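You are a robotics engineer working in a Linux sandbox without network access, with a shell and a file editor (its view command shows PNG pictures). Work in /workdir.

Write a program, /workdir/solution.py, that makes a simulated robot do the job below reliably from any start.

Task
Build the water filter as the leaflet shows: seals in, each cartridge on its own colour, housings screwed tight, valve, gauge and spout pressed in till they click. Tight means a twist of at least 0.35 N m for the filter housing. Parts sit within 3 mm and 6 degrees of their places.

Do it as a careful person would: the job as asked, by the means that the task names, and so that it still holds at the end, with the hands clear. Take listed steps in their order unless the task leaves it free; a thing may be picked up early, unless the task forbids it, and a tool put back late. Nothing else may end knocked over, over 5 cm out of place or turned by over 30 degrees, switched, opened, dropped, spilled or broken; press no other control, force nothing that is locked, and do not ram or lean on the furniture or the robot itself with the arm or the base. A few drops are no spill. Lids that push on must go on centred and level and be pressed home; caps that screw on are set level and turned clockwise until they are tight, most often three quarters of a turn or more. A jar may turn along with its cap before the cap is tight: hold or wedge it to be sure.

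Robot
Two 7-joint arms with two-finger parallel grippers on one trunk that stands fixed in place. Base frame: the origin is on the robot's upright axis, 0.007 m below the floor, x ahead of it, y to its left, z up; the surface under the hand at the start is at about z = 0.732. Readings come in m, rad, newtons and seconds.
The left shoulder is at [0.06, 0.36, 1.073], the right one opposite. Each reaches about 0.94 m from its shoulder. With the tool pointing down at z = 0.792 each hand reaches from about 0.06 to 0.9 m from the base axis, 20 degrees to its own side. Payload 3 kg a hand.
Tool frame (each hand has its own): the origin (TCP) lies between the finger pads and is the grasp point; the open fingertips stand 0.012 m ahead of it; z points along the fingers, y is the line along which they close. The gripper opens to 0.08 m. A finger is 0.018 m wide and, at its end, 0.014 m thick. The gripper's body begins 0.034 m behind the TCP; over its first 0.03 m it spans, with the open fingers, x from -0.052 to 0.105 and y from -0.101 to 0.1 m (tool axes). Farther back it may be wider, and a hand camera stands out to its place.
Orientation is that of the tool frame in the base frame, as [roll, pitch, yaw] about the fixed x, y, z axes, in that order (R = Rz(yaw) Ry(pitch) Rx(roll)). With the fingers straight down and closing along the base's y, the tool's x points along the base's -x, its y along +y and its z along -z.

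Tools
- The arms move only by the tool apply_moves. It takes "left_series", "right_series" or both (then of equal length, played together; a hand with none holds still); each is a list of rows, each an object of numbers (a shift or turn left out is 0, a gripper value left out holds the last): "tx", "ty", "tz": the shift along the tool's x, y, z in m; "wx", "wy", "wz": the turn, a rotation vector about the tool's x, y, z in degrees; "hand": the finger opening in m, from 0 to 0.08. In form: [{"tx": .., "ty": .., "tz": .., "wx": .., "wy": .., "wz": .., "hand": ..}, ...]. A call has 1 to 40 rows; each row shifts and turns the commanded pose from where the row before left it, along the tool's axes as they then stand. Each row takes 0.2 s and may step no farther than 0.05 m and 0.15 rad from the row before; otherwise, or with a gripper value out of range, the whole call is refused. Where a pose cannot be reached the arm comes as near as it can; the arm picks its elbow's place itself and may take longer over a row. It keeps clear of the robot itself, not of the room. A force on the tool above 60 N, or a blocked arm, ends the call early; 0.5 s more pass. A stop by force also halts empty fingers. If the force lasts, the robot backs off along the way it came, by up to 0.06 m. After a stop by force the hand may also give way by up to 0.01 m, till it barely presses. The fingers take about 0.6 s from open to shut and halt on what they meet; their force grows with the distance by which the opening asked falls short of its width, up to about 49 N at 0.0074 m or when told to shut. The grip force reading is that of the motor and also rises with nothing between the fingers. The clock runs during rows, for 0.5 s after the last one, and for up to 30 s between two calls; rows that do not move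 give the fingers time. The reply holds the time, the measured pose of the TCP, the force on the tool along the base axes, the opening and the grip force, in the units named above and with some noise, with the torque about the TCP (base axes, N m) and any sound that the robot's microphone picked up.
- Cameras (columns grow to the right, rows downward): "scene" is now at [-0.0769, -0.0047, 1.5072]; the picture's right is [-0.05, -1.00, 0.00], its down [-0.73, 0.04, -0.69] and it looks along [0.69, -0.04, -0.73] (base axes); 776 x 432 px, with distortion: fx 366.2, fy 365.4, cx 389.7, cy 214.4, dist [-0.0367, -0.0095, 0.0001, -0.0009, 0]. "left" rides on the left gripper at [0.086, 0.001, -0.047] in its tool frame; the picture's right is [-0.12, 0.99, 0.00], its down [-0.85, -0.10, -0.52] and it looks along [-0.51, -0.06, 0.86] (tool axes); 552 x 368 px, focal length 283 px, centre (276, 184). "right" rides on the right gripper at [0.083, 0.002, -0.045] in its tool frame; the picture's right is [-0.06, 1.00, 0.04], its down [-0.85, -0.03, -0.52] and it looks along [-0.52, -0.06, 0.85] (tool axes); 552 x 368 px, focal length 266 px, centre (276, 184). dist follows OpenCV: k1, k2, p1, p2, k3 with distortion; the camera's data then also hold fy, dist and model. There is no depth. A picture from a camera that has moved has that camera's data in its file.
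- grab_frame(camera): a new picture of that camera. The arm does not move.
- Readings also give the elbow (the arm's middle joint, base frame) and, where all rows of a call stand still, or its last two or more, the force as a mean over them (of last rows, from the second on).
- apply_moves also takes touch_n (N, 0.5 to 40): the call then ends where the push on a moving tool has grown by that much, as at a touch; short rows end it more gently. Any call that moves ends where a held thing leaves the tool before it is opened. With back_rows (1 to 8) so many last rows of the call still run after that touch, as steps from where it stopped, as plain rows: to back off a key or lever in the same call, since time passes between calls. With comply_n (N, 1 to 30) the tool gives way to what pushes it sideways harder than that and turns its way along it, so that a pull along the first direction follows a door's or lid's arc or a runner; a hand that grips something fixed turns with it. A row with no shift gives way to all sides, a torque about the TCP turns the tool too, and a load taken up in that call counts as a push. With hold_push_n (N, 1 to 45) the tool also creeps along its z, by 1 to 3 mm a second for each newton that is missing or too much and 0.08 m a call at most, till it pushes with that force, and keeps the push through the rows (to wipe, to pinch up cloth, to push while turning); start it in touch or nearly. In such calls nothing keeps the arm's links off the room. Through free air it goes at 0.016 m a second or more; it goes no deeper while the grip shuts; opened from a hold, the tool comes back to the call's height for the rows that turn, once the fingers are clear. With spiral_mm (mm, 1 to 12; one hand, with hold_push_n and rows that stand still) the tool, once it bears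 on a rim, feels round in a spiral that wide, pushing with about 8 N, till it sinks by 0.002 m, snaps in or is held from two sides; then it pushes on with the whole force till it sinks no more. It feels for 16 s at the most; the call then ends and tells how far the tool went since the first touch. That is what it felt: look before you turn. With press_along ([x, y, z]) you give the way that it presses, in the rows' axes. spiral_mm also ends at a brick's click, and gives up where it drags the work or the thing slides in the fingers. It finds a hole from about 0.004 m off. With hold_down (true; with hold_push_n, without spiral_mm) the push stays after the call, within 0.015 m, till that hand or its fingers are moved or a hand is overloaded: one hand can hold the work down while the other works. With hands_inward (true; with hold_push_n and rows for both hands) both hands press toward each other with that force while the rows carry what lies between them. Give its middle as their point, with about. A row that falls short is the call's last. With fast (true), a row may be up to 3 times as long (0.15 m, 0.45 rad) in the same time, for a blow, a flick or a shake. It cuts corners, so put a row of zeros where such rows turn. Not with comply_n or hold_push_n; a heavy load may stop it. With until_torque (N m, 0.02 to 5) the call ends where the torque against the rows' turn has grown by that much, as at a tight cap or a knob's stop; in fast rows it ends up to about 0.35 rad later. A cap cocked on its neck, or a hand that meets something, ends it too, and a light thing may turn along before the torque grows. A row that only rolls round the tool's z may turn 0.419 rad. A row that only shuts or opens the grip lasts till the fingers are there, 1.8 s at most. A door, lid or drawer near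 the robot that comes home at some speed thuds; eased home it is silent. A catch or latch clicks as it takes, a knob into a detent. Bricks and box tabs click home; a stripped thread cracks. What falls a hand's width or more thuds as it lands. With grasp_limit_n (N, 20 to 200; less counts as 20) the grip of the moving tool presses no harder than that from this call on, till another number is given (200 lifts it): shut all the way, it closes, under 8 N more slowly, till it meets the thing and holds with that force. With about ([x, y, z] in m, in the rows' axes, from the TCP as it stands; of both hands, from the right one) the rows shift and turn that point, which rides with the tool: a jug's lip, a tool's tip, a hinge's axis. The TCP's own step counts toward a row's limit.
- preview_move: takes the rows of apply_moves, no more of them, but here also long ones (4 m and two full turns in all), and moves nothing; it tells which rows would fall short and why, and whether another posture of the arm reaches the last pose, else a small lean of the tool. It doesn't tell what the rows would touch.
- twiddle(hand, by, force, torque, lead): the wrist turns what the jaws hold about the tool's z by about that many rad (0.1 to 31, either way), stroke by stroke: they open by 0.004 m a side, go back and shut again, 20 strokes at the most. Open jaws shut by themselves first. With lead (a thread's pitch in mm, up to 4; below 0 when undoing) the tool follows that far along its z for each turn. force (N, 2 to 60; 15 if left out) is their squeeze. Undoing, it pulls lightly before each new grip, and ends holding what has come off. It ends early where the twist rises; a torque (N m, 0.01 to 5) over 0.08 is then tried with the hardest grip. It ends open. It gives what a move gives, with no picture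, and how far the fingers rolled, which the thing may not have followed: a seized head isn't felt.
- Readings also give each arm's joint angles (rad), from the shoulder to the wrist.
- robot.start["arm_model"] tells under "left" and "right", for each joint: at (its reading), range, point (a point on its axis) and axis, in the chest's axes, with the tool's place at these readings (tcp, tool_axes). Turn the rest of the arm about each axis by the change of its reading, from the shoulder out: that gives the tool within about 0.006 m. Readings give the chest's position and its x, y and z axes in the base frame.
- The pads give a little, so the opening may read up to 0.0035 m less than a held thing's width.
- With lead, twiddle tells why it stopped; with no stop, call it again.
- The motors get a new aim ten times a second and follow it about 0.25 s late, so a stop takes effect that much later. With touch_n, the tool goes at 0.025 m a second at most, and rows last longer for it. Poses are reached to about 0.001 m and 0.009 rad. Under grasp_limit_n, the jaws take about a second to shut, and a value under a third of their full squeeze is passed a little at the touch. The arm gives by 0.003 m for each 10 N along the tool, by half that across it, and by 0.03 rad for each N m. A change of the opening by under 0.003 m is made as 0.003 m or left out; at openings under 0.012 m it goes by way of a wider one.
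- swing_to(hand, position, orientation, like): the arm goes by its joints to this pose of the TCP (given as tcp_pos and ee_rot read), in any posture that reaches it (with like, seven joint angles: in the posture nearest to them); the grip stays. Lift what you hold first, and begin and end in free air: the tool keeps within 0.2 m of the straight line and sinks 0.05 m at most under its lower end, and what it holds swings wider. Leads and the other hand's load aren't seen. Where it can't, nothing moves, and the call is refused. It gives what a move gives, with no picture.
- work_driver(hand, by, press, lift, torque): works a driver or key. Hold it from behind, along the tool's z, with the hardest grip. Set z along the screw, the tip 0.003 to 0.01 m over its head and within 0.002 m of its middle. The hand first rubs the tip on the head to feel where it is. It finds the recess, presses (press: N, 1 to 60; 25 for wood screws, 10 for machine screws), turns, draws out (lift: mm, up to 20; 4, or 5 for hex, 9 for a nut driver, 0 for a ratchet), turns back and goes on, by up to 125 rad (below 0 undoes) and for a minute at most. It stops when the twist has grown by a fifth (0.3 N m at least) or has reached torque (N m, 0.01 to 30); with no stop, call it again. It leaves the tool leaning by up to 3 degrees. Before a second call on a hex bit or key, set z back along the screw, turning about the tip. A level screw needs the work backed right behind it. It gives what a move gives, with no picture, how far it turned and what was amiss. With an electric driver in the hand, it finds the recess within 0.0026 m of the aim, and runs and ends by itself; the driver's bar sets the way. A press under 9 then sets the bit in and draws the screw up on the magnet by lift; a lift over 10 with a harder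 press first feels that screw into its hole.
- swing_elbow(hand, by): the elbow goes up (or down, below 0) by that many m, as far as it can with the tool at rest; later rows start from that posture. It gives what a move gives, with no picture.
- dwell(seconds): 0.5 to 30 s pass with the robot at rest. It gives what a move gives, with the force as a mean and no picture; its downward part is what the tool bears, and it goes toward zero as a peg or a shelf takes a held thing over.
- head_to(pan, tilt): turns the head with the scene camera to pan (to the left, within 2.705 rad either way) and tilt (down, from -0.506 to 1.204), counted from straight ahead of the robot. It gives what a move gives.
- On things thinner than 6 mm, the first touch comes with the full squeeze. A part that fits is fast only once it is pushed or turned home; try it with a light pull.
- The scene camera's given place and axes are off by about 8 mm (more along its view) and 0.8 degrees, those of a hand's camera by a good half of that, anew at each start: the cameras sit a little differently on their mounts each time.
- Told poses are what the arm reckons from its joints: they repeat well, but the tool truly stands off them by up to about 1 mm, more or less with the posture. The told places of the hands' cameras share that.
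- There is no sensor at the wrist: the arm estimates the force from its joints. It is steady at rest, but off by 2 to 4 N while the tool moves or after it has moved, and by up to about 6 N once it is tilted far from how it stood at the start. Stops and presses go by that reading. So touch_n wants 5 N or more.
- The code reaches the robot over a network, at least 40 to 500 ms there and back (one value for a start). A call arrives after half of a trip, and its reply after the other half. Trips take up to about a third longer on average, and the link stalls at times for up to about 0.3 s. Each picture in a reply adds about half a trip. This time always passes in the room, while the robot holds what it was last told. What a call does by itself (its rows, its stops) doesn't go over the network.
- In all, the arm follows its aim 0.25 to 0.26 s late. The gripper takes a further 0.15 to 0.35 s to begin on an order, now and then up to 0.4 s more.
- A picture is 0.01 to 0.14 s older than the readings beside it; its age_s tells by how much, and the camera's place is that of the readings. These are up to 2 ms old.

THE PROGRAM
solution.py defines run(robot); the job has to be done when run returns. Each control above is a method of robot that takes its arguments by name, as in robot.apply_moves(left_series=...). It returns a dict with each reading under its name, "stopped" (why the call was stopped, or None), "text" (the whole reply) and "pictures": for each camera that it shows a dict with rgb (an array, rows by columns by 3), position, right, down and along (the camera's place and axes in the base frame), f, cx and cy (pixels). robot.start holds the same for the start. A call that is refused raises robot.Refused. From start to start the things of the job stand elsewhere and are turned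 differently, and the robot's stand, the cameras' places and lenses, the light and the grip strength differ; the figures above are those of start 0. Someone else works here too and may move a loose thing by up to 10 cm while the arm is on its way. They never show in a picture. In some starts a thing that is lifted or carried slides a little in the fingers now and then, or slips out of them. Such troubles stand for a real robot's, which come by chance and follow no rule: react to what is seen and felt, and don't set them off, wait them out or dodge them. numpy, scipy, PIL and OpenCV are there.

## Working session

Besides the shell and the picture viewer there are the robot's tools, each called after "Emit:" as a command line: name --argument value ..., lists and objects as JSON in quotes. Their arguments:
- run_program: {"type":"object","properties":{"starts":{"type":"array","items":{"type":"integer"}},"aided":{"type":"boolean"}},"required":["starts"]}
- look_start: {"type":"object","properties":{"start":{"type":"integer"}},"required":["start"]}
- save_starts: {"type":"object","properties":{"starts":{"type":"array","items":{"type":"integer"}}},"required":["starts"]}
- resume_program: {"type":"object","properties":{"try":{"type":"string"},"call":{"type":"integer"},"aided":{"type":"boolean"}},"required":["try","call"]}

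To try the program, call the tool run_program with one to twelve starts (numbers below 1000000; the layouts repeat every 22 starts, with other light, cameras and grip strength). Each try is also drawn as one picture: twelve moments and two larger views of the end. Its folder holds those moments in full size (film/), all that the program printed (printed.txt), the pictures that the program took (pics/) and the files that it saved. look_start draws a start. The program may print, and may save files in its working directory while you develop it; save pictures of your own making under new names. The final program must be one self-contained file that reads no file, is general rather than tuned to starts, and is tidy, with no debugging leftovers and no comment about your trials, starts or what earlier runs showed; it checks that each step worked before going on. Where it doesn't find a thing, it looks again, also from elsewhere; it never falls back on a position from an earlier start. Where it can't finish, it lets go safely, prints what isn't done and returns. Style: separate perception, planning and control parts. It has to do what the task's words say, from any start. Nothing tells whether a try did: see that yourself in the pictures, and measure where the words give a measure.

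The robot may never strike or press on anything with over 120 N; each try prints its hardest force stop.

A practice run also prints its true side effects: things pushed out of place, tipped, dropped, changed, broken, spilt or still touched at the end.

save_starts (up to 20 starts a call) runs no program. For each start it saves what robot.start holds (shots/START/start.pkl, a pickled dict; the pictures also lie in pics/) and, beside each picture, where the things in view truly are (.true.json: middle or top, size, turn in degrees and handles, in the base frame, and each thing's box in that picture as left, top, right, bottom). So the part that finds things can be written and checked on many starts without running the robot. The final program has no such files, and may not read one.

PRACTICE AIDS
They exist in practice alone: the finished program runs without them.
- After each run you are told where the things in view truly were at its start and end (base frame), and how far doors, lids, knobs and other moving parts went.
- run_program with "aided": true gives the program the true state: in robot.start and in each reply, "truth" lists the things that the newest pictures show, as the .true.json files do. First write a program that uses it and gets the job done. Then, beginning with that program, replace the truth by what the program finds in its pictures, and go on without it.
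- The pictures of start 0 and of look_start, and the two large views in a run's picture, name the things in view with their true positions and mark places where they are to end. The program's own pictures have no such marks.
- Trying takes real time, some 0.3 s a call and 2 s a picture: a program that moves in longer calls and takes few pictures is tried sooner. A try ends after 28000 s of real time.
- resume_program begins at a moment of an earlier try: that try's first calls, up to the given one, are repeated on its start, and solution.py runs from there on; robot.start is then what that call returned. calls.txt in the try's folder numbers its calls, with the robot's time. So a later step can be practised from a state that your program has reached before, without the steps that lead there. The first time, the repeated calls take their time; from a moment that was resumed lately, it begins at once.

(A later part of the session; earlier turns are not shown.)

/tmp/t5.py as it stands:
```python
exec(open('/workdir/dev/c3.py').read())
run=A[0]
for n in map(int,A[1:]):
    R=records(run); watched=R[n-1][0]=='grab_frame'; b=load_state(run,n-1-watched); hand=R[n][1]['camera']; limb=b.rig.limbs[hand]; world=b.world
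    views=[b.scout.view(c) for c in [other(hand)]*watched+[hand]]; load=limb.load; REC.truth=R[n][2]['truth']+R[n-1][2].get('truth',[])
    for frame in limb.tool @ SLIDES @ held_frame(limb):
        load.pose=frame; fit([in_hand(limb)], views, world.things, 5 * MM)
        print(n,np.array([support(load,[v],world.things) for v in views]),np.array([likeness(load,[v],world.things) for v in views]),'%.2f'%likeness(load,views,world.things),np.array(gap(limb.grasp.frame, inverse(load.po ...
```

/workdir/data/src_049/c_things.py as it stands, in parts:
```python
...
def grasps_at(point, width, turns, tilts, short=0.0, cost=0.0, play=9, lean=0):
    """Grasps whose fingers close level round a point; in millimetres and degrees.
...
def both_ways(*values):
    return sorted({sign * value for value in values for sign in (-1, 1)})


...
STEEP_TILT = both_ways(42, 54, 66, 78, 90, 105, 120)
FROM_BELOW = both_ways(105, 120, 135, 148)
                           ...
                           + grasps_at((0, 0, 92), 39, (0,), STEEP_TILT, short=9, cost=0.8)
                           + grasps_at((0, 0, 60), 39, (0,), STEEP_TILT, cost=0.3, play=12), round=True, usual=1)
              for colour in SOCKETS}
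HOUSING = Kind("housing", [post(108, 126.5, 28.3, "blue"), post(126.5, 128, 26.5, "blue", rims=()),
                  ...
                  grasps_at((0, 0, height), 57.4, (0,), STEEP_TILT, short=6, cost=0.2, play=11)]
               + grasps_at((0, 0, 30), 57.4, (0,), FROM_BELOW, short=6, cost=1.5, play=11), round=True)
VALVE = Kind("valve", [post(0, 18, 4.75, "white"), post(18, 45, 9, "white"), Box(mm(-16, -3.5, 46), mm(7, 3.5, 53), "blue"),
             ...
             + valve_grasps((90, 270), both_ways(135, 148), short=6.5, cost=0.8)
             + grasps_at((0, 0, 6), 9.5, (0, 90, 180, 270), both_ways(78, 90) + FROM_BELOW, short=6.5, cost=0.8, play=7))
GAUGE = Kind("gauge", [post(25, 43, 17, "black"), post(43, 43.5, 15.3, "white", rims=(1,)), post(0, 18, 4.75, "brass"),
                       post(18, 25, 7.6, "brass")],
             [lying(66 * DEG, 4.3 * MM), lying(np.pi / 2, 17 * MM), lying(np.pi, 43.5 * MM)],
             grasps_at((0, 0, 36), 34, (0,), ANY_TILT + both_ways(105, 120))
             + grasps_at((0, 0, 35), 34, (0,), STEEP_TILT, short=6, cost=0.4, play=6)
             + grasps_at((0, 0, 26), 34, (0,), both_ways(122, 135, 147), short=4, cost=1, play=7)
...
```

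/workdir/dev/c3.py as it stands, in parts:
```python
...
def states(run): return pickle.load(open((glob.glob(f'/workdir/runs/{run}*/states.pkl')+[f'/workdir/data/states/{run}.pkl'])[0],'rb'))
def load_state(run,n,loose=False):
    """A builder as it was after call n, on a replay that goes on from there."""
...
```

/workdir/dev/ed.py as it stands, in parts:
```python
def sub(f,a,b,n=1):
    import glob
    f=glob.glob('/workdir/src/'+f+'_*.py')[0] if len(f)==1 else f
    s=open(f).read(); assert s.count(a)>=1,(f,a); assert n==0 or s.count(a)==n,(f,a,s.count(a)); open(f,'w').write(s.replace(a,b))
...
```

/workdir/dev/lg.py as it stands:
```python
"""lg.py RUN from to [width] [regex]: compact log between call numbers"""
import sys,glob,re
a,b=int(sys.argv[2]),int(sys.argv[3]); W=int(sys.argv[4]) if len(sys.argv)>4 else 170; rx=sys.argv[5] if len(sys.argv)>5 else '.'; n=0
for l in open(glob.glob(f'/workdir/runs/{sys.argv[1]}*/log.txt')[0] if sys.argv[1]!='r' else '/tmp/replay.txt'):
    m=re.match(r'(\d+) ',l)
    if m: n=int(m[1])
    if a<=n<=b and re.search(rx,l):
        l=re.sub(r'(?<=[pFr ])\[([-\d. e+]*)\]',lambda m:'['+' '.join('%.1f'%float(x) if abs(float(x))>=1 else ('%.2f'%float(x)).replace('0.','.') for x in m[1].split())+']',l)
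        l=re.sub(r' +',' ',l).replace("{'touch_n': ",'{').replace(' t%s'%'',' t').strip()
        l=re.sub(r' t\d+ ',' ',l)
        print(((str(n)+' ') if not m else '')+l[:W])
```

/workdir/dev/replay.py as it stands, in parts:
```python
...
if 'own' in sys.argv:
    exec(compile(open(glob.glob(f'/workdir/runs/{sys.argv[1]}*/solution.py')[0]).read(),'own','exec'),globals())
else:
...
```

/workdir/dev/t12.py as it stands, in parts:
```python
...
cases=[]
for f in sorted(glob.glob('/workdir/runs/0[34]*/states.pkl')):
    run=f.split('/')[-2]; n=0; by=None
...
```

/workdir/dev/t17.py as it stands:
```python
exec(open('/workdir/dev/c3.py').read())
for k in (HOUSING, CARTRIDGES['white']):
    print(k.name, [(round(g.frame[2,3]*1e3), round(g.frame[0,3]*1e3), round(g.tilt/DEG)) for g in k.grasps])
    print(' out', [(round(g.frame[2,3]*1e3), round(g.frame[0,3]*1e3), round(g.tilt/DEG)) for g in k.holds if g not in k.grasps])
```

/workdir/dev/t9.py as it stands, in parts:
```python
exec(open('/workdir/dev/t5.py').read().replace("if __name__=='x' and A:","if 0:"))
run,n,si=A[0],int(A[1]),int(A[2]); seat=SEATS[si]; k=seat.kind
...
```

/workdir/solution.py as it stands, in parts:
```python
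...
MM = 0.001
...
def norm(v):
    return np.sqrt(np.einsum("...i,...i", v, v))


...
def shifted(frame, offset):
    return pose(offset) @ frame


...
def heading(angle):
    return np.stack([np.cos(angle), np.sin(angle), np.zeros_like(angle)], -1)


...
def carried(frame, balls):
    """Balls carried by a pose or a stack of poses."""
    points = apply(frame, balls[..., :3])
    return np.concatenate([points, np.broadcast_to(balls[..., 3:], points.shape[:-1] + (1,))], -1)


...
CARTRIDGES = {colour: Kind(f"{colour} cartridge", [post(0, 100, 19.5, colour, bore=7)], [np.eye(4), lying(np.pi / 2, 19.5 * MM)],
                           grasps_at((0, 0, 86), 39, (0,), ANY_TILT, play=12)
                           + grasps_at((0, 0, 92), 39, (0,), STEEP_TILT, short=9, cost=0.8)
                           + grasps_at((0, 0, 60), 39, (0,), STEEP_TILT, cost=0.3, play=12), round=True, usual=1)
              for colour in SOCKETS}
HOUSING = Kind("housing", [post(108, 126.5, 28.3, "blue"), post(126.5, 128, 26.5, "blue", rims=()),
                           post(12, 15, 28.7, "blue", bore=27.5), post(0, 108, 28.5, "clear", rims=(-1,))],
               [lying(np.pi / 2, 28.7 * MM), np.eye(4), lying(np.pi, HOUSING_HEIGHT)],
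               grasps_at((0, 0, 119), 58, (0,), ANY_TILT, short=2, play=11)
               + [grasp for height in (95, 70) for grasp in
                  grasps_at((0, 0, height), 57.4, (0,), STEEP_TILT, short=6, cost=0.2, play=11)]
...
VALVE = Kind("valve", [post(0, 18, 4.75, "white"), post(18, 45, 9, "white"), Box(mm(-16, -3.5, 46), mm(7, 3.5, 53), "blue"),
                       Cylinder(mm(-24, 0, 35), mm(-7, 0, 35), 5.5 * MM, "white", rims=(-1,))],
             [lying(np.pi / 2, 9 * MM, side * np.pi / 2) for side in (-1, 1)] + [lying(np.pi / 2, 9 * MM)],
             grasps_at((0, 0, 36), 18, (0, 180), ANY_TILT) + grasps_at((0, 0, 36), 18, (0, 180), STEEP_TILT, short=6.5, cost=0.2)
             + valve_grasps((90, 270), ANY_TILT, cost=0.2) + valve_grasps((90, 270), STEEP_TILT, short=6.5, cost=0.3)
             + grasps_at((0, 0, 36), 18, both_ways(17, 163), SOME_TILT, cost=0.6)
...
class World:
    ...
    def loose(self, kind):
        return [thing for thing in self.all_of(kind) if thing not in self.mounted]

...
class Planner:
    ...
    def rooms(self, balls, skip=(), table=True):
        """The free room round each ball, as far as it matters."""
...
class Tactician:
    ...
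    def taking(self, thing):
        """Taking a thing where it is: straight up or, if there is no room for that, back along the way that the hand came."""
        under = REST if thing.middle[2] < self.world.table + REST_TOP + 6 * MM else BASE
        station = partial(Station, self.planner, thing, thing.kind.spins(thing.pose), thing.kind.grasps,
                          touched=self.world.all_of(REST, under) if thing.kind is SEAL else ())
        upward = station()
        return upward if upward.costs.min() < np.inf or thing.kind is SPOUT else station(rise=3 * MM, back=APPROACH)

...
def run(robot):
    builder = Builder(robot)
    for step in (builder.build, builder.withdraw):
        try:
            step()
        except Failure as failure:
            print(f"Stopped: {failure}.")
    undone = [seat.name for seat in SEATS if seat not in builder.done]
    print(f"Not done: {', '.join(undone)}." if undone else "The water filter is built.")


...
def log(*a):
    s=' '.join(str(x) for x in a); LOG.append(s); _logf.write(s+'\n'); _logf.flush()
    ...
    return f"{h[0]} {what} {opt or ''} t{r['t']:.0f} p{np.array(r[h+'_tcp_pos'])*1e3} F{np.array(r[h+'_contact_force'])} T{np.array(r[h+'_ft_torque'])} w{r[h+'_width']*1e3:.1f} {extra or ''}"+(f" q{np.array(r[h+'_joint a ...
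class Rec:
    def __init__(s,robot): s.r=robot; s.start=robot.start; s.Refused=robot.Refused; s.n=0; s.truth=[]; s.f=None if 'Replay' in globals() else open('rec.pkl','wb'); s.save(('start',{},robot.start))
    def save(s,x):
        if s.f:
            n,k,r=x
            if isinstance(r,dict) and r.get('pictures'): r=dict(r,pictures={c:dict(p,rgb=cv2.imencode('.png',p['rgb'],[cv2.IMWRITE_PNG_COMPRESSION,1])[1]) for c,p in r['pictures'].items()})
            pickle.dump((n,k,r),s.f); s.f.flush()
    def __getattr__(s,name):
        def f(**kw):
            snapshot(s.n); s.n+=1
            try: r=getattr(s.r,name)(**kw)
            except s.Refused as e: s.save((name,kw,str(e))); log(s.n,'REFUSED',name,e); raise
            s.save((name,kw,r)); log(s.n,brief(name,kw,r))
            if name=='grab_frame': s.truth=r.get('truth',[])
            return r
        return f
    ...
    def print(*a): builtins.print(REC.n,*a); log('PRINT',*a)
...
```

```bash
cd /workdir && cat src/u_scout.py
```

```text
class Mover:
    """Takes the arms through free space."""

    def __init__(self, rig, planner):
        self.rig, self.planner = rig, planner

    def follow(self, hand, joints, tool=None):
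        route = self.planner.route(hand, joints)
        for index, posture in enumerate(route or (), 1):
            self.rig.swing(hand, posture, tool if index == len(route) else None)
        return route is not None

    def park(self, hand):
        limb, rest = self.rig.limbs[hand], self.planner.rest_posture(hand)
        return limb.arm.travel(limb.joints, rest) < 0.05 or self.follow(hand, rest)

    def go(self, hand, joints, tool, then=()):
        """Goes to a posture. The other arm makes way, also for the postures that come then."""
        limbs = self.rig.limbs
        crowded = ball_gap(limbs[hand].balls(np.vstack([joints, *then])), limbs[other(hand)].balls()).min() < 0.012
        if crowded or not self.follow(hand, joints, tool):
            aside = self.park(other(hand)) or self.park(hand) and self.park(other(hand))
            if not (aside and self.follow(hand, joints, tool)):
                raise Failure(f"the {hand} arm finds no way")


NOMINAL_TABLE = 0.73
WHOLE_TABLE, WORK_AREA = ((0.22, -0.95), (1.2, 0.95)), ((0.25, -0.72), (1.05, 0.65))
STOCK = {BLOCK: 1, SEAL: 3, REST: 1, HOUSING: 3, **dict.fromkeys(CARTRIDGES.values(), 1), VALVE: 1, GAUGE: 1, SPOUT: 1}
SLIDES = np.array([np.eye(4), *pose(9 * MM * np.array([EX, -EX, EZ, -EZ, 2 * EZ])), *turned(EY, np.array(both_ways(12, 24)) * DEG)])
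BARRELS = (HOUSING, *CARTRIDGES.values())


def in_hand(limb):
    """The doubt about a load's pose. Pads on both sides of the spout's bend leave it no play but between them."""
    if limb.load.kind is SPOUT:
        flat = abs(limb.grasp.frame[1, 1]) > 0.9 and limb.grasp.frame[2, 3] > 0.118
        return Unknown(limb.load, (4, 0.4, 4), (0.3, 8, 1) if flat and limb.grasp.tilt < 55 * DEG else (4, 8, 4), limb.tool)
    lean = 1 if limb.load.kind in BARRELS else 3
    return Unknown(limb.load, (5, 1, 5), (lean, 8, lean), limb.tool)


def held_frame(limb):
    """The pose of a load in the tool's frame. A barrel's axis can only lie midway between the pads."""
    frame = inverse(limb.grasp.frame)
    if limb.load.kind in BARRELS:
        frame = pose(axes=rotation(np.cross(frame[:3, 2], unit(frame[:3, 2] * (1, 0, 1))))) @ frame
        frame[1, 3] = 0
    return frame


class Scout:
    """Takes pictures with the hands' cameras and keeps the world in step with them."""

    def __init__(self, rig, tactician, mover):
        self.rig, self.tactician, self.mover = rig, tactician, mover
        self.planner, self.world = tactician.planner, tactician.world
        self.cameras = {hand: Camera(inverse(limb.tool) @ camera_pose(rig.robot.start["pictures"][hand]))
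                        for hand, limb in rig.limbs.items()}

    def view(self, hand):
        limb, camera, picture = self.rig.limbs[hand], self.cameras[hand], self.rig.picture(hand)
        limb.put(camera_pose(picture) @ inverse(camera.mount))
        bare = replace(self.rig.limbs[other(hand)], load=None)
        return View(picture, camera, np.vstack([carried(limb.tool, finger_balls(limb.opening)), bare.balls()]))

    def post(self, hand, points, unlike=(), **wishes):
        """Brings a hand's camera to where it sees the points; tells whether that could be done."""
        mount = self.cameras[hand].mount
        for _ in range(3):
            stop = self.planner.viewpoint(hand, points, mount, unlike=unlike, **wishes)
            if stop is None or self.mover.follow(hand, stop.joints[0], stop.tools[0]):
                return stop is not None
            unlike = [*unlike, place(stop.tools[0] @ mount) - np.mean(points, axis=0)]
        return False

    def eye(self, hand):
        return self.rig.limbs[hand].tool @ self.cameras[hand].mount

    def survey(self, scatter=0.0):
        """Views from above that cover the table."""
        views = []
        for hand, side in zip(HANDS, (1, -1)):
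            self.mover.park(other(hand))
            for x, y in ((0.55, 0.62), (0.45, 0.36), (0.8, 0.36), (0.8, 0.1), (0.45, 0.1)):
                point = (x, side * y - 0.04, self.world.table) + scatter * heading(self.planner.random.uniform(-np.pi, np.pi))
                if self.post(hand, [point], distance=0.43, elevation=85 * DEG):
                    views.append(self.view(hand))
        return views

    def circle(self, hand, points, distance, elevations):
        """Views of some points from several sides, with the camera turned several ways."""
        views, sides, rights = [], [], []
        self.mover.park(other(hand))
        for elevation in elevations:
            if self.post(hand, points, distance=distance, elevation=elevation * DEG, unlike=sides, unrolled=rights):
                views.append(self.view(hand))
                sides.append(place(self.eye(hand)) - np.mean(points, axis=0))
                rights.append(self.eye(hand)[:3, 0])
        return views

    def circle_base(self):
        points = apply(self.world.base.pose, list(SOCKETS.values())) + COLLAR_TOP * EZ
        return [view for hand in HANDS[::-1] for view in self.circle(hand, points, 0.23, (35, 45, 75))]

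    def circle_spot(self, spot, distance):
        hand = min(HANDS, key=lambda hand: norm(self.rig.limbs[hand].arm.shoulder - spot))
        return self.circle(hand, [np.minimum(spot, (9, 9, self.world.table + 0.07))], distance, (85, 55, 55))

    def calibrate(self, views, height, *reaches):
        """Finds how the cameras truly sit on the hands, by the base, whose height is in doubt by so much."""
        base, told = self.world.base, [Unknown(camera, 4, 0.4) for camera in self.cameras.values()]
        for reach in reaches:
            fit([on_table(base, 15, 8, height, base.kind.wobble), *told], views, self.world.things, reach * MM)
        level, base.pose = base.pose[2, 3], raised(base.pose, self.world.table - base.pose[2, 3])
        self.world.set_table(level)
        return [View(view.picture, view.camera, view.balls) for view in views]

    def find_base(self, views):
        """Finds the base, and with it the table's height and how the cameras sit; tells whether it was found."""
        world, results = self.world, []
        world.things, level = [], world.table
        for _, base in Search(views, world, *WORK_AREA).candidates(BASE, [0])[:4]:
            world.things, world.table = [base], level
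            for camera in self.cameras.values():
                camera.pose = np.eye(4)
            fit([on_table(base, 30, height=12)], views, [], 25 * MM)
            self.calibrate(views, 12, 15, 5)
            results.append((credit(base, views, []), base, [camera.pose for camera in self.cameras.values()]))
        trust, base, poses = max(results, key=score_of, default=(0, None, None))
        if trust > DOUBTFUL:
            world.things, world.table = [base], base.pose[2, 3]
            for camera, frame in zip(self.cameras.values(), poses):
                camera.pose = frame
        return trust > DOUBTFUL

    def feel_table(self):
        """Finds the table's exact height by a light touch with the fingertips."""
        rig, world, hold = self.rig, self.world, self.tactician.probe()
        if hold:
            rig.grip(hold.hand, hold.grasp.opening)
            self.mover.go(hold.hand, hold.joints[0], hold.tools[0], hold.joints)
            rig.line(hold.hand, raised(hold.tools[1], 12 * MM), touch_n=BUMP)
            if rig.feel(hold.hand, raised(hold.tools[1], -14 * MM), step=1.2 * MM):
                rig.bear_down(hold.hand, 5)
                error = rig.limbs[hold.hand].tool[2, 3] - hold.tools[1][2, 3]
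                world.set_table(world.table + error * (abs(error) < 7 * MM))
            rig.line(hold.hand, hold.tools[0])

    def take_stock(self):
        """Finds everything on the table."""
        world, views = self.world, []
        for hand, tool in self.rig.aims.items():
            if tool[2, 3] < world.table + 0.35:
                self.rig.line(hand, raised(tool, world.table + 0.36 - tool[2, 3]))
        for scatter in (0, 0.08, 0.12):
            world.things, world.table = [Thing(UNSEEN, pose(NOMINAL_TABLE * EZ))], NOMINAL_TABLE
            views += self.survey(scatter)
            for camera in self.cameras.values():
                camera.grey = table_colour([view for view in views if view.camera is camera], world.table)
            if self.find_base(views):
                break
        else:
            raise Failure("the base is not to be seen")
        self.find_missing(self.calibrate(views, 12, 3))
        world.mark_extent()
        views = self.calibrate(self.circle_base() + views, 12, 16, 10, 6, 3)
        self.feel_table()
        views, earlier, world.things = self.calibrate(views, 0.01, 3, 2), world.things, [world.base]
        self.find_missing(views, earlier)
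        world.mark_extent()

    def review(self, spot, seat):
        """Finds everything anew, with a closer look at one spot; gives the part that sits in the seat, if one does."""
        world = self.world
        mouth = place(seat.frame(world.base, seat.mouth))
        close = self.circle_spot(mouth, 0.28)
        views = close + (self.circle_spot(spot, 0.33) if norm((spot - mouth)[:2]) > 0.1 else []) + self.survey(scatter=0.05)
        earlier = [thing for thing in world.things if thing.kind.lowest(thing.pose) < world.table + REST_TOP + 3 * MM]
        base, world.things = world.base, [*world.all_of(BASE, LEAFLET), *world.mounted]
        self.refind_base(views)
        self.find_missing(views, earlier)
        trust, part = Search(close, world, *WORK_AREA).in_seat(seat)
        complete = len(world.all_of(seat.kind)) == STOCK[seat.kind]
        rival = min(world.loose(seat.kind), key=lambda thing: credit(thing, views, world.things)) if complete else None
        if trust > (credit(rival, views, world.things) if rival else DOUBTFUL):
            world.forget(rival)
            world.things.append(part)
            return part
        self.track_down(seat.kind, views, spot)
        return next((seal for seal in world.loose(SEAL) if seat.kind is SEAL and seat.distance(base, seal) < 16 * MM), None)

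    def refind_base(self, views):
        """Finds the base, with all that sits on it, round the place where it should be."""
        world, base, expected = self.world, self.world.base, self.world.base.pose

        def try_out(frame, *reaches):
            world.move_base(frame)
            for reach in reaches:
                fit_resting(base, views, world.things, reach * MM, shift=1.5 * reach)
                world.follow_base()
            return credit(base, views, world.things), base.pose

        found = [try_out(expected, 8, 3)]
        if found[0][0] < 0.8 * CERTAIN:
            guesses = Search(views, World(world.table), base.middle - 0.25, base.middle + 0.25).candidates(BASE, [0])
            found += [try_out(guess.pose @ turn, 25, 12, 5) for _, guess in guesses[:4] for turn in turned(EZ, circle(2))]
        trust, frame = max(found, key=score_of)
        world.move_base(frame if trust > 0.75 * LIKELY else expected)
        if base.pose is expected:
            raise Failure("the base is not where it should be")

    def track_down(self, kind, views, spot):
        """Makes sure from close by of the loose things of a kind, and looks round a spot and elsewhere for one that is missing."""
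        world = self.world
        for thing in world.loose(kind):
            if credit(thing, views, world.things) < CERTAIN:
                self.relocate(thing)
        if len(world.all_of(kind)) < STOCK[kind]:
            guess = Search(views, world, spot - 0.25, spot + 0.25).find(kind)[1]
            for point in [spot, *([guess.middle] if guess else []), *Search(views, world, *WORK_AREA).patches(kind, 3)]:
                if len(world.all_of(kind)) < STOCK[kind]:
                    self.relocate(Thing(kind, flat_pose(*point[:2], world.table, 0.0) @ kind.rests[0]))

    def relocate(self, thing):
        """Finds a loose part anew from close by, or forgets it; tells whether it was found."""
        kind, views = thing.kind, self.circle_spot(thing.middle, 0.18 + thing.kind.reach)
        self.world.forget(thing)
        reach = 0.16 if kind is SPOUT else 0.11
        search = Search(views, self.world, thing.middle - reach, thing.middle + reach)
        trust, found = search.best([(1, replace(thing))], tilt=3 * kind.wobble)
        if kind is SPOUT:
            trust, found = max((trust, found), search.in_block(), key=score_of)
        if kind is not SPOUT or trust < DOUBTFUL or found.pose[2, 2] < 0.9:
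            trust, found = max((1.2 * trust, found), search.find(kind), key=score_of)
            if trust < 0.8 * CERTAIN:
                odd_trust, odd = search.tumbled(kind)
                trust, found = max((trust, found), (0.75 * odd_trust, odd), key=score_of)
        if trust > (DOUBTFUL if kind is SPOUT else 0.75 * LIKELY):
            thing.pose = found.pose
            self.world.things.append(thing)
        return thing in self.world.things

    def find_missing(self, views, earlier=()):
        """Finds what is not known; the places of things seen earlier are tried too. Leaflets come first if they show clearly."""
        world, stock = self.world, [(kind, count, DOUBTFUL) for kind, count in STOCK.items()]
        for kind, count, least in [(LEAFLET, 1, LIKELY), (LEAFLET, 2, CERTAIN), *stock, (LEAFLET, 2, DOUBTFUL)]:
            for _ in range(count - len(world.all_of(kind))):
                search = Search(views, world, *(WHOLE_TABLE if kind is LEAFLET else WORK_AREA))
                unmoved = search.best([(1, replace(thing)) for thing in earlier if thing.kind is kind])
                trust, thing = max(search.in_block() if kind is SPOUT else search.find(kind), unmoved, key=score_of)
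                if trust > least:
                    world.things.append(thing)
        world.clutter = Search(views, world, *WHOLE_TABLE).clutter()

    def refresh(self, thing, views, height=1.0):
        """Brings the pose of a thing that lies on the table or sits on the base up to date."""
        world = self.world
        if thing in world.mounted:
            self.refresh(world.base, views)
            fit([on_table(thing, 1, 15, height, 2)], views, world.things, 4 * MM)
            world.mount(thing)
        else:
            fit_resting(thing, views, world.things, 8 * MM)
            world.follow_base()
            if thing.kind is SPOUT:
                self.place_by_block(thing, views)
        least, evidence = UNLIKELY if thing.kind in (BASE, SPOUT) else DOUBTFUL, (thing, views, world.things)
        if credit(*evidence) < least and support(*evidence) < 0.24 and in_view(*evidence):
            raise Failure(f"the {thing.kind.name} is not where it was")

    def place_by_block(self, spout, views):
        """Places a spout that stands in the block by the block, which shows far better than chrome."""
        for block in self.world.all_of(BLOCK):
            fit_resting(block, views, self.world.things, 4 * MM)
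            spout.pose = next((frame for frame in block.pose @ SPOUT_IN_BLOCK
                               if norm(apply(frame, SPOUT.middle) - spout.middle) < 9 * MM), spout.pose)

    def base_turn(self, hands, seat, most):
        """Finds how far the base has been turned clockwise about a seat, by the given angle at most; zero if it is hidden."""
        world, views, before = self.world, [self.view(hand) for hand in hands], self.world.base.pose

        def try_out(frame):
            world.move_base(frame)
            return credit(world.base, views, world.things), frame

        angles = np.arange(0, max(most, 0) + 2 * DEG, 1.5 * DEG)
        trust, frame = max(map(try_out, before @ pose(seat.spot) @ turned(EZ, -angles) @ pose(-seat.spot)), key=score_of)
        try_out(frame if trust > 0.7 * DOUBTFUL else before)
        if trust > 0.7 * DOUBTFUL:
            self.refresh(world.base, views)
        return angle_about(EZ, world.base.pose[:3, 0], before[:3, 0])

    def watch(self, hold, seat):
        """Brings the free hand's camera to where it sees a part enter its seat.

        Gives the means to post it anew for the same purpose, or None if it finds no place.
        """
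        heights = mm(2, 14, 80, 120) if seat.kind in BARRELS else mm(2, 14, 40, 150) if seat.kind is SPOUT else mm(2, 14)
        points = place(seat.frame(self.world.base, seat.mouth)) + heights[:, None] * EZ
        own_view = place(hold.tools[1] @ self.cameras[hold.hand].mount) - points[0]
        watcher = partial(self.post, other(hold.hand), points, elevation=28 * DEG, work=hold.joints)
        return watcher if watcher(unlike=[own_view, hold.tools[1][:3, 0]]) else None

    def fit_load(self, limb, views):
        """Fits a load, starting from each of the ways in which it may have slid."""
        load, known, found = limb.load, self.world.things, []
        for frame in limb.tool @ SLIDES @ held_frame(limb):
            load.pose = frame
            fit([in_hand(limb)], views, known, 5 * MM)
            trust = np.mean([support(load, [view], known) for view in views]) * (0.4 + likeness(load, views, known))
            shift, turn = gap(limb.grasp.frame, inverse(load.pose) @ limb.tool)
            found.append(((trust + 0.15) * np.exp(-shift / 0.05 - turn / (90 * DEG)) - 0.15, load.pose))
        trust, load.pose = max(found, key=score_of)
        if trust < UNLIKELY:
            raise Failure(f"the {load.kind.name} is not to be seen in the fingers")

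    def measure_load(self, hand, watcher):
        """Measures how a hand holds its load and where the base stands against it. Chrome is watched from two sides."""
        limb, world = self.rig.limbs[hand], self.world
        load, chrome = limb.load, limb.load.kind is SPOUT
        outside = [self.view(other(hand))] if watcher else []
        if chrome and watcher and watcher(unlike=[place(outside[0].pose) - place(load.pose)] * 2):
            outside.append(self.view(other(hand)))
        views = outside + [self.view(hand)]
        if not chrome:
            self.fit_load(limb, views)
        if in_view(world.base, views, world.things):
            self.refresh(world.base, views)
        unknowns = [in_hand(limb)] * (not chrome) + [on_table(world.base, 5, 3, 1.5, 0.01)]
        for view in outside:
            view.camera = replace(view.camera)
            unknowns.append(Unknown(view.camera, 0.8, 0.1))
        fit(unknowns, views, world.things, 3 * MM)
        foot = apply(load.pose, [25 * MM * EZ])
        if chrome and any(view.shows(foot) & world.visible(foot, place(view.pose), view.balls, slack=0.025) for view in views):
            fit_chrome(in_hand(limb), views, world.things)
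        load.pose, world.base.pose = raised(np.array([load.pose, world.base.pose]), world.table - world.base.pose[2, 3])
        world.follow_base()
        limb.grasp = replace(limb.grasp, frame=inverse(load.pose) @ limb.tool)
        return views

    def inspect(self, part, seat):
        """Measures from two sides how a part sits in its seat."""
        hand = min(HANDS, key=lambda hand: norm(place(self.rig.limbs[hand].tool) - part.middle))
        views, placed = [self.view(hand)], self.world.mounted[part]
        top = apply(part.pose, part.kind.corners.max(0) * EZ)
        if self.post(hand, [top], distance=0.16, elevation=80 * DEG, unlike=[place(self.eye(hand)) - top]):
            views.append(self.view(hand))
        self.refresh(part, views, height=0.1 if part.kind is SPOUT else 5)
        if not seat.holds(self.world.base, part):
            raise Failure(f"the {seat.name} stands askew")
        if part.kind is GAUGE:
            turn = dial_turn(part, views)
            if turn is None:
                raise Failure("the gauge's needle is not to be seen")
            part.pose = part.pose @ turned(EZ, turn)
        elif part.kind is SPOUT:
            part.pose = self.world.base.pose @ placed
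            fit_chrome(Unknown(part, (0.6, 0.6, 0.1), (0.3, 0.3, 3), part.pose), views, self.world.things)
        self.world.mount(part)
```

```bash
cd /workdir && cat dev/worlds.py; cat dev/t5.py | head -50; cat dev/ed.py; for r in runs/04[0-9]_*; do grep -H -B1 "not where it was" $r/log.txt 2>/dev/null | grep refresh | cut -c1-170; done | head -40
```

```text
from vis import *
KINDS={k.name:k for k in [BASE,SEAL,HOUSING,VALVE,GAUGE,SPOUT,BLOCK,REST,LEAFLET,*CARTRIDGES.values()]}
def world(n):
    d=pickle.load(open(f'/workdir/data/w{n}.pkl','rb')); w=World(d['table']); w.things=[Thing(KINDS[k],p) for k,p in d['things']]
    w.clutter=Clutter(Grid((.22,-.95),(1.2,.95),.005),{}); w.clutter.gaps=d['gaps']
    limbs={h:Limb(Arm(d['start'],h),np.array(d['start'][h+'_joint angles']),None,.08) for h in HANDS}
    P=Planner(w,limbs); w.mark_extent()
    for h,l in limbs.items(): l.joints=P.rest_posture(h); l.tool=l.arm.tool(l.joints)
    return w,P
if __name__=='__main__':
  for n in map(int,sys.argv[1:]):
    d,cams,views=survey(n); w=World(.727); lo,hi=(.22,-.95),(1.2,.95)
    s,base=Search(views,w,lo,hi).find(BASE,2,height=12)
    for r in (15,5): fit([on_table(base,15,8,12,.2)]+[Unknown(cams[h],3,.3) for h in HANDS],views,[],r*MM)
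    w.table=base.pose[2,3]; w.things.append(base)
    for kind in (LEAFLET,BLOCK,SEAL,SEAL,SEAL,REST,HOUSING,HOUSING,HOUSING,*CARTRIDGES.values(),VALVE,GAUGE,SPOUT,LEAFLET):
        S=Search(views,w,*((lo,hi) if kind is LEAFLET else ((.25,-.72),(1.05,.65))))
        if kind is SPOUT: s,t=S.best([(1,Thing(SPOUT,w.all_of(BLOCK)[0].pose@f)) for f in SPOUT_IN_BLOCK],tilt=3)
        else: s,t=S.find(kind,12 if 'black' in kind.name else 5)
        if t is not None and (kind is not LEAFLET or s>.28): w.things.append(t)
    w.clutter=Search(views,w,lo,hi).clutter()
    pickle.dump(dict(table=w.table,things=[(t.kind.name,t.pose) for t in w.things],gaps=w.clutter.gaps,start=d['start']),open(f'/workdir/data/w{n}.pkl','wb'))
exec(open('/workdir/dev/c3.py').read())
import time
def topview(w,extra=(),name='/workdir/dev/a.png'):
    S=700; im=np.full((int(1.1*S),int(2*S),3),255,np.uint8)
    P=lambda p:(int((1-p[1])*S),int((1.25-p[0])*S))
    xs,ys=np.meshgrid(np.arange(.15,1.25,.005),np.arange(-1,1,.005)); pts=np.stack([xs.ravel(),ys.ravel(),np.full(xs.size,w.table+.01)],-1)
    d=w.ground_distance(pts,False); on=w.on_table(pts)
    for p in pts[on]: cv2.circle(im,P(p),3,(225,255,225),-1)
    for p in pts[d<.001]: cv2.circle(im,P(p),2,(0,0,255),-1)
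    for t in list(w.things)+list(extra):
        for b in carried(t.pose,t.kind.balls): cv2.circle(im,P(b),max(1,int(b[3]*S)),(255,0,0) if t in extra else (90,90,90),1)
    cv2.imwrite(name,im)
if __name__=='x' and A:
  for run in A:
    n=int(os.popen(f"python /workdir/dev/lg.py {run} 1 2000 60 '===== valve'").read().split()[0])
    b=load_state(run,n); t=b.tactician; w=b.world; seats=SEATS[9:]
    print(run,n,[ '%.1f'%t.hardship(w.base.pose[None],[s])[0] for s in seats],rel(w.base.pose))
    topview(w)
    t0=time.time(); h=t.drag(b.parts[HANDLE],seats); print(h and h.cost, time.time()-t0)
def sub(f,a,b,n=1):
    import glob
    f=glob.glob('/workdir/src/'+f+'_*.py')[0] if len(f)==1 else f
    s=open(f).read(); assert s.count(a)>=1,(f,a); assert n==0 or s.count(a)==n,(f,a,s.count(a)); open(f,'w').write(s.replace(a,b))
def cut(f,a,b,new):
    """replaces from the start of a up to the start of b"""
    import glob
    f=glob.glob('/workdir/src/'+f+'_*.py')[0] if len(f)==1 else f
    s=open(f).read(); assert s.count(a)==1,(f,a,s.count(a)); i=s.index(a); j=s.index(b,i+1) if b else len(s); open(f,'w').write(s[:i]+new+s[j:])
runs/041_start3/log.txt-   refresh base moved [0. 0. 0.] 0.0deg sup 0.00 like 0.95  TE [ 0.61 -0.17  0.95] yaw 174.0 tilt 0
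runs/041_start3/log.txt-   refresh base moved [0. 0. 0.] 0.0deg sup 0.00 like 0.95  TE [ 0.76 -0.26  0.95] yaw 174.0 tilt 0
runs/041_start4/log.txt-   refresh spout moved [-2.14 -2.26  0.  ] 8.2deg sup 0.14 like 0.21  TE [ 24.26 -53.54 -19.88] yaw 85.0 tilt 81
runs/042_start81/log.txt-   refresh valve moved [0.66 0.43 0.  ] 1.3deg sup 0.04 like 0.02  TE [95.37 12.33 -1.9 ] yaw 37.0 tilt 90
runs/043_start105/log.txt-   refresh housing moved [0.68 2.08 0.  ] 2.0deg sup 0.10 like 0.00  TE [-45.7   19.23   0.1 ] yaw 177.0 tilt 90
runs/043_start92/log.txt-   refresh housing moved [-4.81  0.46  0.  ] 2.7deg sup 0.08 like 0.00  TE [ 21.11 -48.98  -0.4 ] yaw 99.0 tilt 90
runs/044_start104/log.txt-   refresh valve moved [ 1.33 -2.42  0.  ] 2.6deg sup 0.12 like 0.00  TE [51.53 14.37 -1.4 ] yaw 52.0 tilt 90
runs/044_start123/log.txt-   refresh housing moved [1.11 4.47 0.  ] 1.1deg sup 0.09 like 0.12  TE [ 35.95 -31.14  -0.4 ] yaw -35.0 tilt 90
runs/046_start110/log.txt-   refresh valve moved [1.35 1.09 0.  ] 1.3deg sup 0.04 like 0.16  TE [-60.81   7.37  -1.6 ] yaw -134.0 tilt 90
runs/046_start114/log.txt-   refresh valve moved [ 3.27 -2.39  0.  ] 6.7deg sup 0.05 like 0.00  TE [22.  64.  -1.7] yaw 111.0 tilt 90
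runs/047_start137/log.txt-   refresh valve moved [-3.34 -1.43  0.  ] 1.2deg sup 0.06 like 0.10  TE [-26.6   43.33  -1.6 ] yaw -94.0 tilt 90
runs/048_start167/log.txt-   refresh base moved [0. 0. 0.] 0.0deg sup 0.00 like 0.95  TE [ 0.13 -0.14  0.13] yaw 8.0 tilt 0
runs/048_start167/log.txt-   refresh base moved [0. 0. 0.] 0.0deg sup 0.00 like 0.95  TE [-0.46 -0.63  0.13] yaw 8.0 tilt 0
runs/048_start167/log.txt-   refresh base moved [0. 0. 0.] 0.0deg sup 0.00 like 0.95  TE [-0.21 -0.62  0.13] yaw 8.0 tilt 0
runs/048_start167/log.txt-   refresh base moved [0. 0. 0.] 0.0deg sup 0.00 like 0.95  TE [-0.2  -0.51  0.13] yaw 8.0 tilt 0
runs/048_start167/log.txt-   refresh base moved [0. 0. 0.] 0.0deg sup 0.00 like 0.95  TE [-0.21 -0.77  0.13] yaw 8.0 tilt 0
runs/048_start167/log.txt-   refresh base moved [0. 0. 0.] 0.0deg sup 0.00 like 0.95  TE [-0.28 -0.72  0.13] yaw 8.0 tilt 0
runs/048_start167/log.txt-   refresh base moved [0. 0. 0.] 0.0deg sup 0.00 like 0.95  TE [-0.19 -0.88  0.13] yaw 8.0 tilt 0
runs/048_start167/log.txt-   refresh base moved [0. 0. 0.] 0.0deg sup 0.00 like 0.95  TE [ 0.18 -0.29  0.13] yaw 8.0 tilt 0
runs/048_start170/log.txt-   refresh housing moved [ 2.19 -0.36  0.  ] 1.6deg sup 0.27 like 0.30  TE [-1.23 -0.81  0.1 ] yaw 40.0 tilt 90
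runs/048_start170/log.txt-   refresh housing moved [ 2.09 -0.37  0.  ] 2.0deg sup 0.27 like 0.28  TE [-1.32 -0.98  0.1 ] yaw 40.0 tilt 90
runs/048_start170/log.txt-   refresh housing moved [ 2.43 -0.71  0.  ] 1.9deg sup 0.27 like 0.27  TE [-1.32 -0.72  0.1 ] yaw 40.0 tilt 90
runs/048_start170/log.txt-   refresh housing moved [ 2.16 -0.27  0.  ] 2.2deg sup 0.27 like 0.28  TE [-1.25 -1.    0.1 ] yaw 40.0 tilt 90
runs/048_start170/log.txt-   refresh housing moved [ 2.32 -0.2   0.  ] 2.0deg sup 0.27 like 0.30  TE [-1.12 -1.12  0.1 ] yaw 40.0 tilt 90
runs/048_start170/log.txt-   refresh housing moved [ 2.18 -0.17  0.  ] 2.1deg sup 0.27 like 0.30  TE [-1.24 -0.92  0.1 ] yaw 40.0 tilt 90
runs/048_start170/log.txt-   refresh housing moved [ 2.09 -0.45  0.  ] 2.1deg sup 0.27 like 0.27  TE [-1.18 -0.85  0.1 ] yaw 40.0 tilt 90
runs/048_start170/log.txt-   refresh housing moved [ 2.21 -0.23  0.  ] 2.4deg sup 0.27 like 0.30  TE [-1.31 -0.83  0.1 ] yaw 40.0 tilt 90
runs/049_start177/log.txt-   refresh valve moved [3.54 0.41 0.  ] 5.4deg sup 0.09 like 0.00  TE [ 30.89 -62.79  -1.2 ] yaw 105.0 tilt 90
runs/049_start189/log.txt-   refresh housing moved [-0.03 -0.35  0.  ] 0.0deg sup 0.11 like 0.11  TE [51.19 -9.29 -0.4 ] yaw 78.0 tilt 90
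runs/049_start194/log.txt-   refresh housing moved [ 2.58 -2.59  0.  ] 4.1deg sup 0.15 like 0.09  TE [-46.55 -69.45   0.3 ] yaw 160.0 tilt 90
```

```bash
cd /workdir && export OMP_NUM_THREADS=1 && cat > dev/t18.py <<'E'
exec(open('/workdir/dev/t5.py').read().replace("if __name__=='x' and A:","if 0:"))
import re
def latest():
    out={}
    for r in sorted(glob.glob('/workdir/runs/04[0-9]_start*')+glob.glob('/workdir/runs/05[0-9]_start*')):
        if os.path.exists(r+'/states.pkl') and 'is built' in open(r+'/printed.txt').read() and 'class Rec' in open(r+'/solution.py').read() and '===== seal' in open(r+'/log.txt').read():
            out[int(r.split('start')[1])%22]=os.path.basename(r)
    return out
def call_of(run,pat): return int(os.popen(f"python /workdir/dev/lg.py {run} 1 2000 60 '{pat}'").read().split()[0])
def cases(kind,pat,count,lays=range(22)):
    L=latest()
    for lay in lays:
        if lay not in L: print('none',lay); continue
        run=L[lay]; b=load_state(run,call_of(run,pat)); t=b.tactician; w=b.world; rnd=np.random.default_rng(lay)
        for th in w.loose(kind):
            p0=th.pose
            for i in range(count):
                for _ in range(50):
                    p=shifted(p0,rnd.uniform(.05,.1)*heading(rnd.uniform(-np.pi,np.pi)))
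                    if t.planner.rooms(carried(p,kind.balls),(th,),table=False).min()>4*MM: break
                th.pose=p
                yield lay,i,b,th
            th.pose=p0
if A and A[0] in ('h','v','c'):
    kind,pat={'h':(HOUSING,'===== housing'),'v':(VALVE,'===== valve'),'c':(CARTRIDGES['black'],'===== black cart')}[A[0]]
    tot=bad=0; out=[]
    for lay,i,b,th in cases(kind,pat,int(A[1])):
        c=b.tactician.taking(th).costs.min(); tot+=1
        sh=min(norm((l.arm.shoulder-th.middle)[:2]) for l in b.rig.limbs.values())
        if c==np.inf:
            bad+=1; print(lay,i,np.round(th.middle,3),'dist %.2f room %.0f'%(sh,1e3*b.planner.rooms(carried(th.pose,kind.balls),(th,),table=False).min()),flush=True)
    print(bad,tot)
E
(time timeout 550 python dev/t18.py h 6) > dev/o1.txt 2>&1 & (time timeout 550 python dev/t18.py v 10) > dev/o2.txt 2>&1; wait; cat dev/o1.txt dev/o2.txt
```

```text
7 2 [ 0.94 -0.09  0.76] dist 0.92 room 50
7 4 [ 0.91 -0.09  0.76] dist 0.89 room 50
7 5 [ 0.92 -0.05  0.76] dist 0.92 room 50
10 0 [ 1.01 -0.23  0.75] dist 0.96 room 26
10 1 [ 1.   -0.26  0.75] dist 0.94 room 26
10 2 [ 1.02 -0.23  0.75] dist 0.97 room 22
10 5 [ 1.02 -0.25  0.75] dist 0.97 room 5
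11 2 [ 0.94 -0.19  0.75] dist 0.89 room 49
11 5 [ 0.91 -0.15  0.75] dist 0.88 room 5
16 5 [0.77 0.01 0.75] dist 0.79 room 9
10 390

real	4m29.150s
user	4m23.656s
sys	0m3.450s
2 2 [ 0.74 -0.16  0.74] dist 0.71 room 4
2 8 [0.76 0.03 0.74] dist 0.78 room 5
3 4 [ 0.68 -0.55  0.74] dist 0.65 room 9
6 0 [ 0.63 -0.27  0.73] dist 0.57 room 8
6 1 [ 0.74 -0.35  0.73] dist 0.68 room 8
6 4 [ 0.62 -0.28  0.73] dist 0.57 room 11
6 5 [ 0.71 -0.34  0.73] dist 0.65 room 23
6 6 [ 0.6  -0.27  0.73] dist 0.55 room 11
6 8 [ 0.61 -0.27  0.73] dist 0.56 room 11
6 9 [ 0.62 -0.28  0.73] dist 0.57 room 12
7 0 [0.73 0.02 0.74] dist 0.75 room 30
7 9 [0.71 0.03 0.74] dist 0.74 room 34
8 0 [0.71 0.01 0.74] dist 0.74 room 15
8 1 [0.69 0.01 0.74] dist 0.71 room 22
8 5 [0.72 0.02 0.74] dist 0.74 room 33
8 8 [0.69 0.02 0.74] dist 0.72 room 30
8 9 [0.71 0.04 0.74] dist 0.73 room 50
14 0 [ 0.84 -0.27  0.74] dist 0.78 room 12
14 9 [ 0.83 -0.28  0.74] dist 0.78 room 5
17 3 [ 0.92 -0.18  0.74] dist 0.88 room 50
17 5 [ 0.91 -0.19  0.74] dist 0.87 room 50
17 8 [ 0.92 -0.18  0.74] dist 0.88 room 50
19 3 [0.95 0.25 0.73] dist 0.89 room 50
19 5 [0.95 0.19 0.73] dist 0.91 room 50
19 8 [0.93 0.2  0.73] dist 0.88 room 50
20 4 [0.53 0.   0.73] dist 0.59 room 5
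20 9 [0.41 0.02 0.73] dist 0.49 room 10
27 220

real	0m36.278s
user	0m32.419s
sys	0m2.565s
```

```bash
cd /workdir && export OMP_NUM_THREADS=1 && python - <<'E'
exec(open('dev/ed.py').read())
sub('c','''               + grasps_at((0, 0, 30), 57.4, (0,), FROM_BELOW, short=6, cost=1.5, play=11), round=True)''',
'''               + [grasp for height in (30, 12) for grasp in
                  grasps_at((0, 0, height), 57.4, (0,), FROM_BELOW, short=4, cost=2.2 - height / 40, play=11)], round=True)''')
sub('c','''short=6.5, cost=0.8, play=7))
GAUGE''','''short=6.5, cost=0.8, play=7)
             + [grasp for side in (-1, 1) for grasp in
                grasps_at((0, -7 * side, 26.5), 53, (0, 180), both_ways(0, 15, 30, 45, 58), cost=1.5, play=7, lean=90 * side)])
GAUGE''')
sub('c','''                           + grasps_at((0, 0, 60), 39, (0,), STEEP_TILT, cost=0.3, play=12), round=True, usual=1)''',
'''                           + grasps_at((0, 0, 60), 39, (0,), STEEP_TILT, cost=0.3, play=12)
                           + grasps_at((0, 0, 12), 39, (0,), FROM_BELOW, cost=2, play=12), round=True, usual=1)''')
E
cat dev/replay.py | head -30; python dev/t17.py | head -1 | cut -c300-; (time timeout 550 python dev/t18.py h 6) > dev/o1.txt 2>&1 & (time timeout 550 python dev/t18.py v 10) > dev/o2.txt 2>&1; wait; cat dev/o1.txt dev/o2.txt
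```

```text
"""replay.py RUN [upto] [own]: runs the current src (or the run's own solution) against a recording; log in /tmp/replay.txt"""
import glob,sys,pickle,cv2,numpy as np
if 'own' in sys.argv:
    exec(compile(open(glob.glob(f'/workdir/runs/{sys.argv[1]}*/solution.py')[0]).read(),'own','exec'),globals())
else:
    for f in sorted(glob.glob('/workdir/src/[a-z]_*.py'))+['/workdir/dev/x_rec.py']: exec(compile(open(f).read(),f,'exec'),globals())
def records(run):
    out=[]
    with open(glob.glob(f'/workdir/runs/{run}*/rec.pkl')[0],'rb') as f:
        while True:
            try: out.append(pickle.load(f))
            except EOFError: return out
def decode(r):
    return dict(r,pictures={c:dict(p,rgb=cv2.imdecode(p['rgb'],1)) for c,p in r['pictures'].items()}) if isinstance(r,dict) and r.get('pictures') else r
class End(BaseException): pass
class Replay:
    replay=True
    class Refused(Exception): pass
    def __init__(s,run,upto=None): s.R=records(run)[:upto]; s.start=decode(s.R[0][2]); s.i=0
    def __getattr__(s,name):
        def f(**kw):
            s.i+=1
            if s.i>=len(s.R): raise End(f'end of record at {s.i}: {name}')
            if s.R[s.i][0]!=name: raise End(f'diverged at {s.i}: {name} vs {s.R[s.i][0]}')
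            if isinstance(s.R[s.i][2],str): raise s.Refused(s.R[s.i][2])
            return decode(s.R[s.i][2])
        return f
if __name__=='__main__':
    try: run(Replay(sys.argv[1],int(sys.argv[2])+1 if len(sys.argv)>2 else None))
    except End as e: print(e)
, 6, 66), (95, 6, 78), (95, 6, 90), (95, 6, 105), (70, -6, 105), (70, -6, 90), (70, -6, 78), (70, 6, 78), (70, 6, 90), (70, 6, 105), (30, -4, 105), (30, 4, 105), (12, -4, 148), (12, -4, 135), (12, -4, 120), (12, -4, 105), (12, 4, 105), (12, 4, 120), (12, 4, 135), (12, 4, 148)]
7 2 [ 0.94 -0.09  0.76] dist 0.92 room 50
7 4 [ 0.91 -0.09  0.76] dist 0.89 room 50
7 5 [ 0.92 -0.05  0.76] dist 0.92 room 50
10 0 [ 1.01 -0.23  0.75] dist 0.96 room 26
10 1 [ 1.   -0.26  0.75] dist 0.94 room 26
10 2 [ 1.02 -0.23  0.75] dist 0.97 room 22
10 5 [ 1.02 -0.25  0.75] dist 0.97 room 5
11 2 [ 0.94 -0.19  0.75] dist 0.89 room 49
11 5 [ 0.91 -0.15  0.75] dist 0.88 room 5
9 390

real	5m28.522s
user	5m17.866s
sys	0m5.561s
2 2 [ 0.74 -0.16  0.74] dist 0.71 room 4
2 8 [0.76 0.03 0.74] dist 0.78 room 5
3 4 [ 0.68 -0.55  0.74] dist 0.65 room 9
6 1 [ 0.74 -0.35  0.73] dist 0.68 room 8
6 5 [ 0.71 -0.34  0.73] dist 0.65 room 23
17 3 [ 0.92 -0.18  0.74] dist 0.88 room 50
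17 5 [ 0.91 -0.19  0.74] dist 0.87 room 50
17 8 [ 0.92 -0.18  0.74] dist 0.88 room 50
19 3 [0.95 0.25 0.73] dist 0.89 room 50
19 5 [0.95 0.19 0.73] dist 0.91 room 50
19 8 [0.93 0.2  0.73] dist 0.88 room 50
20 9 [0.41 0.02 0.73] dist 0.49 room 10
12 220

real	0m38.427s
user	0m33.575s
sys	0m2.632s
```

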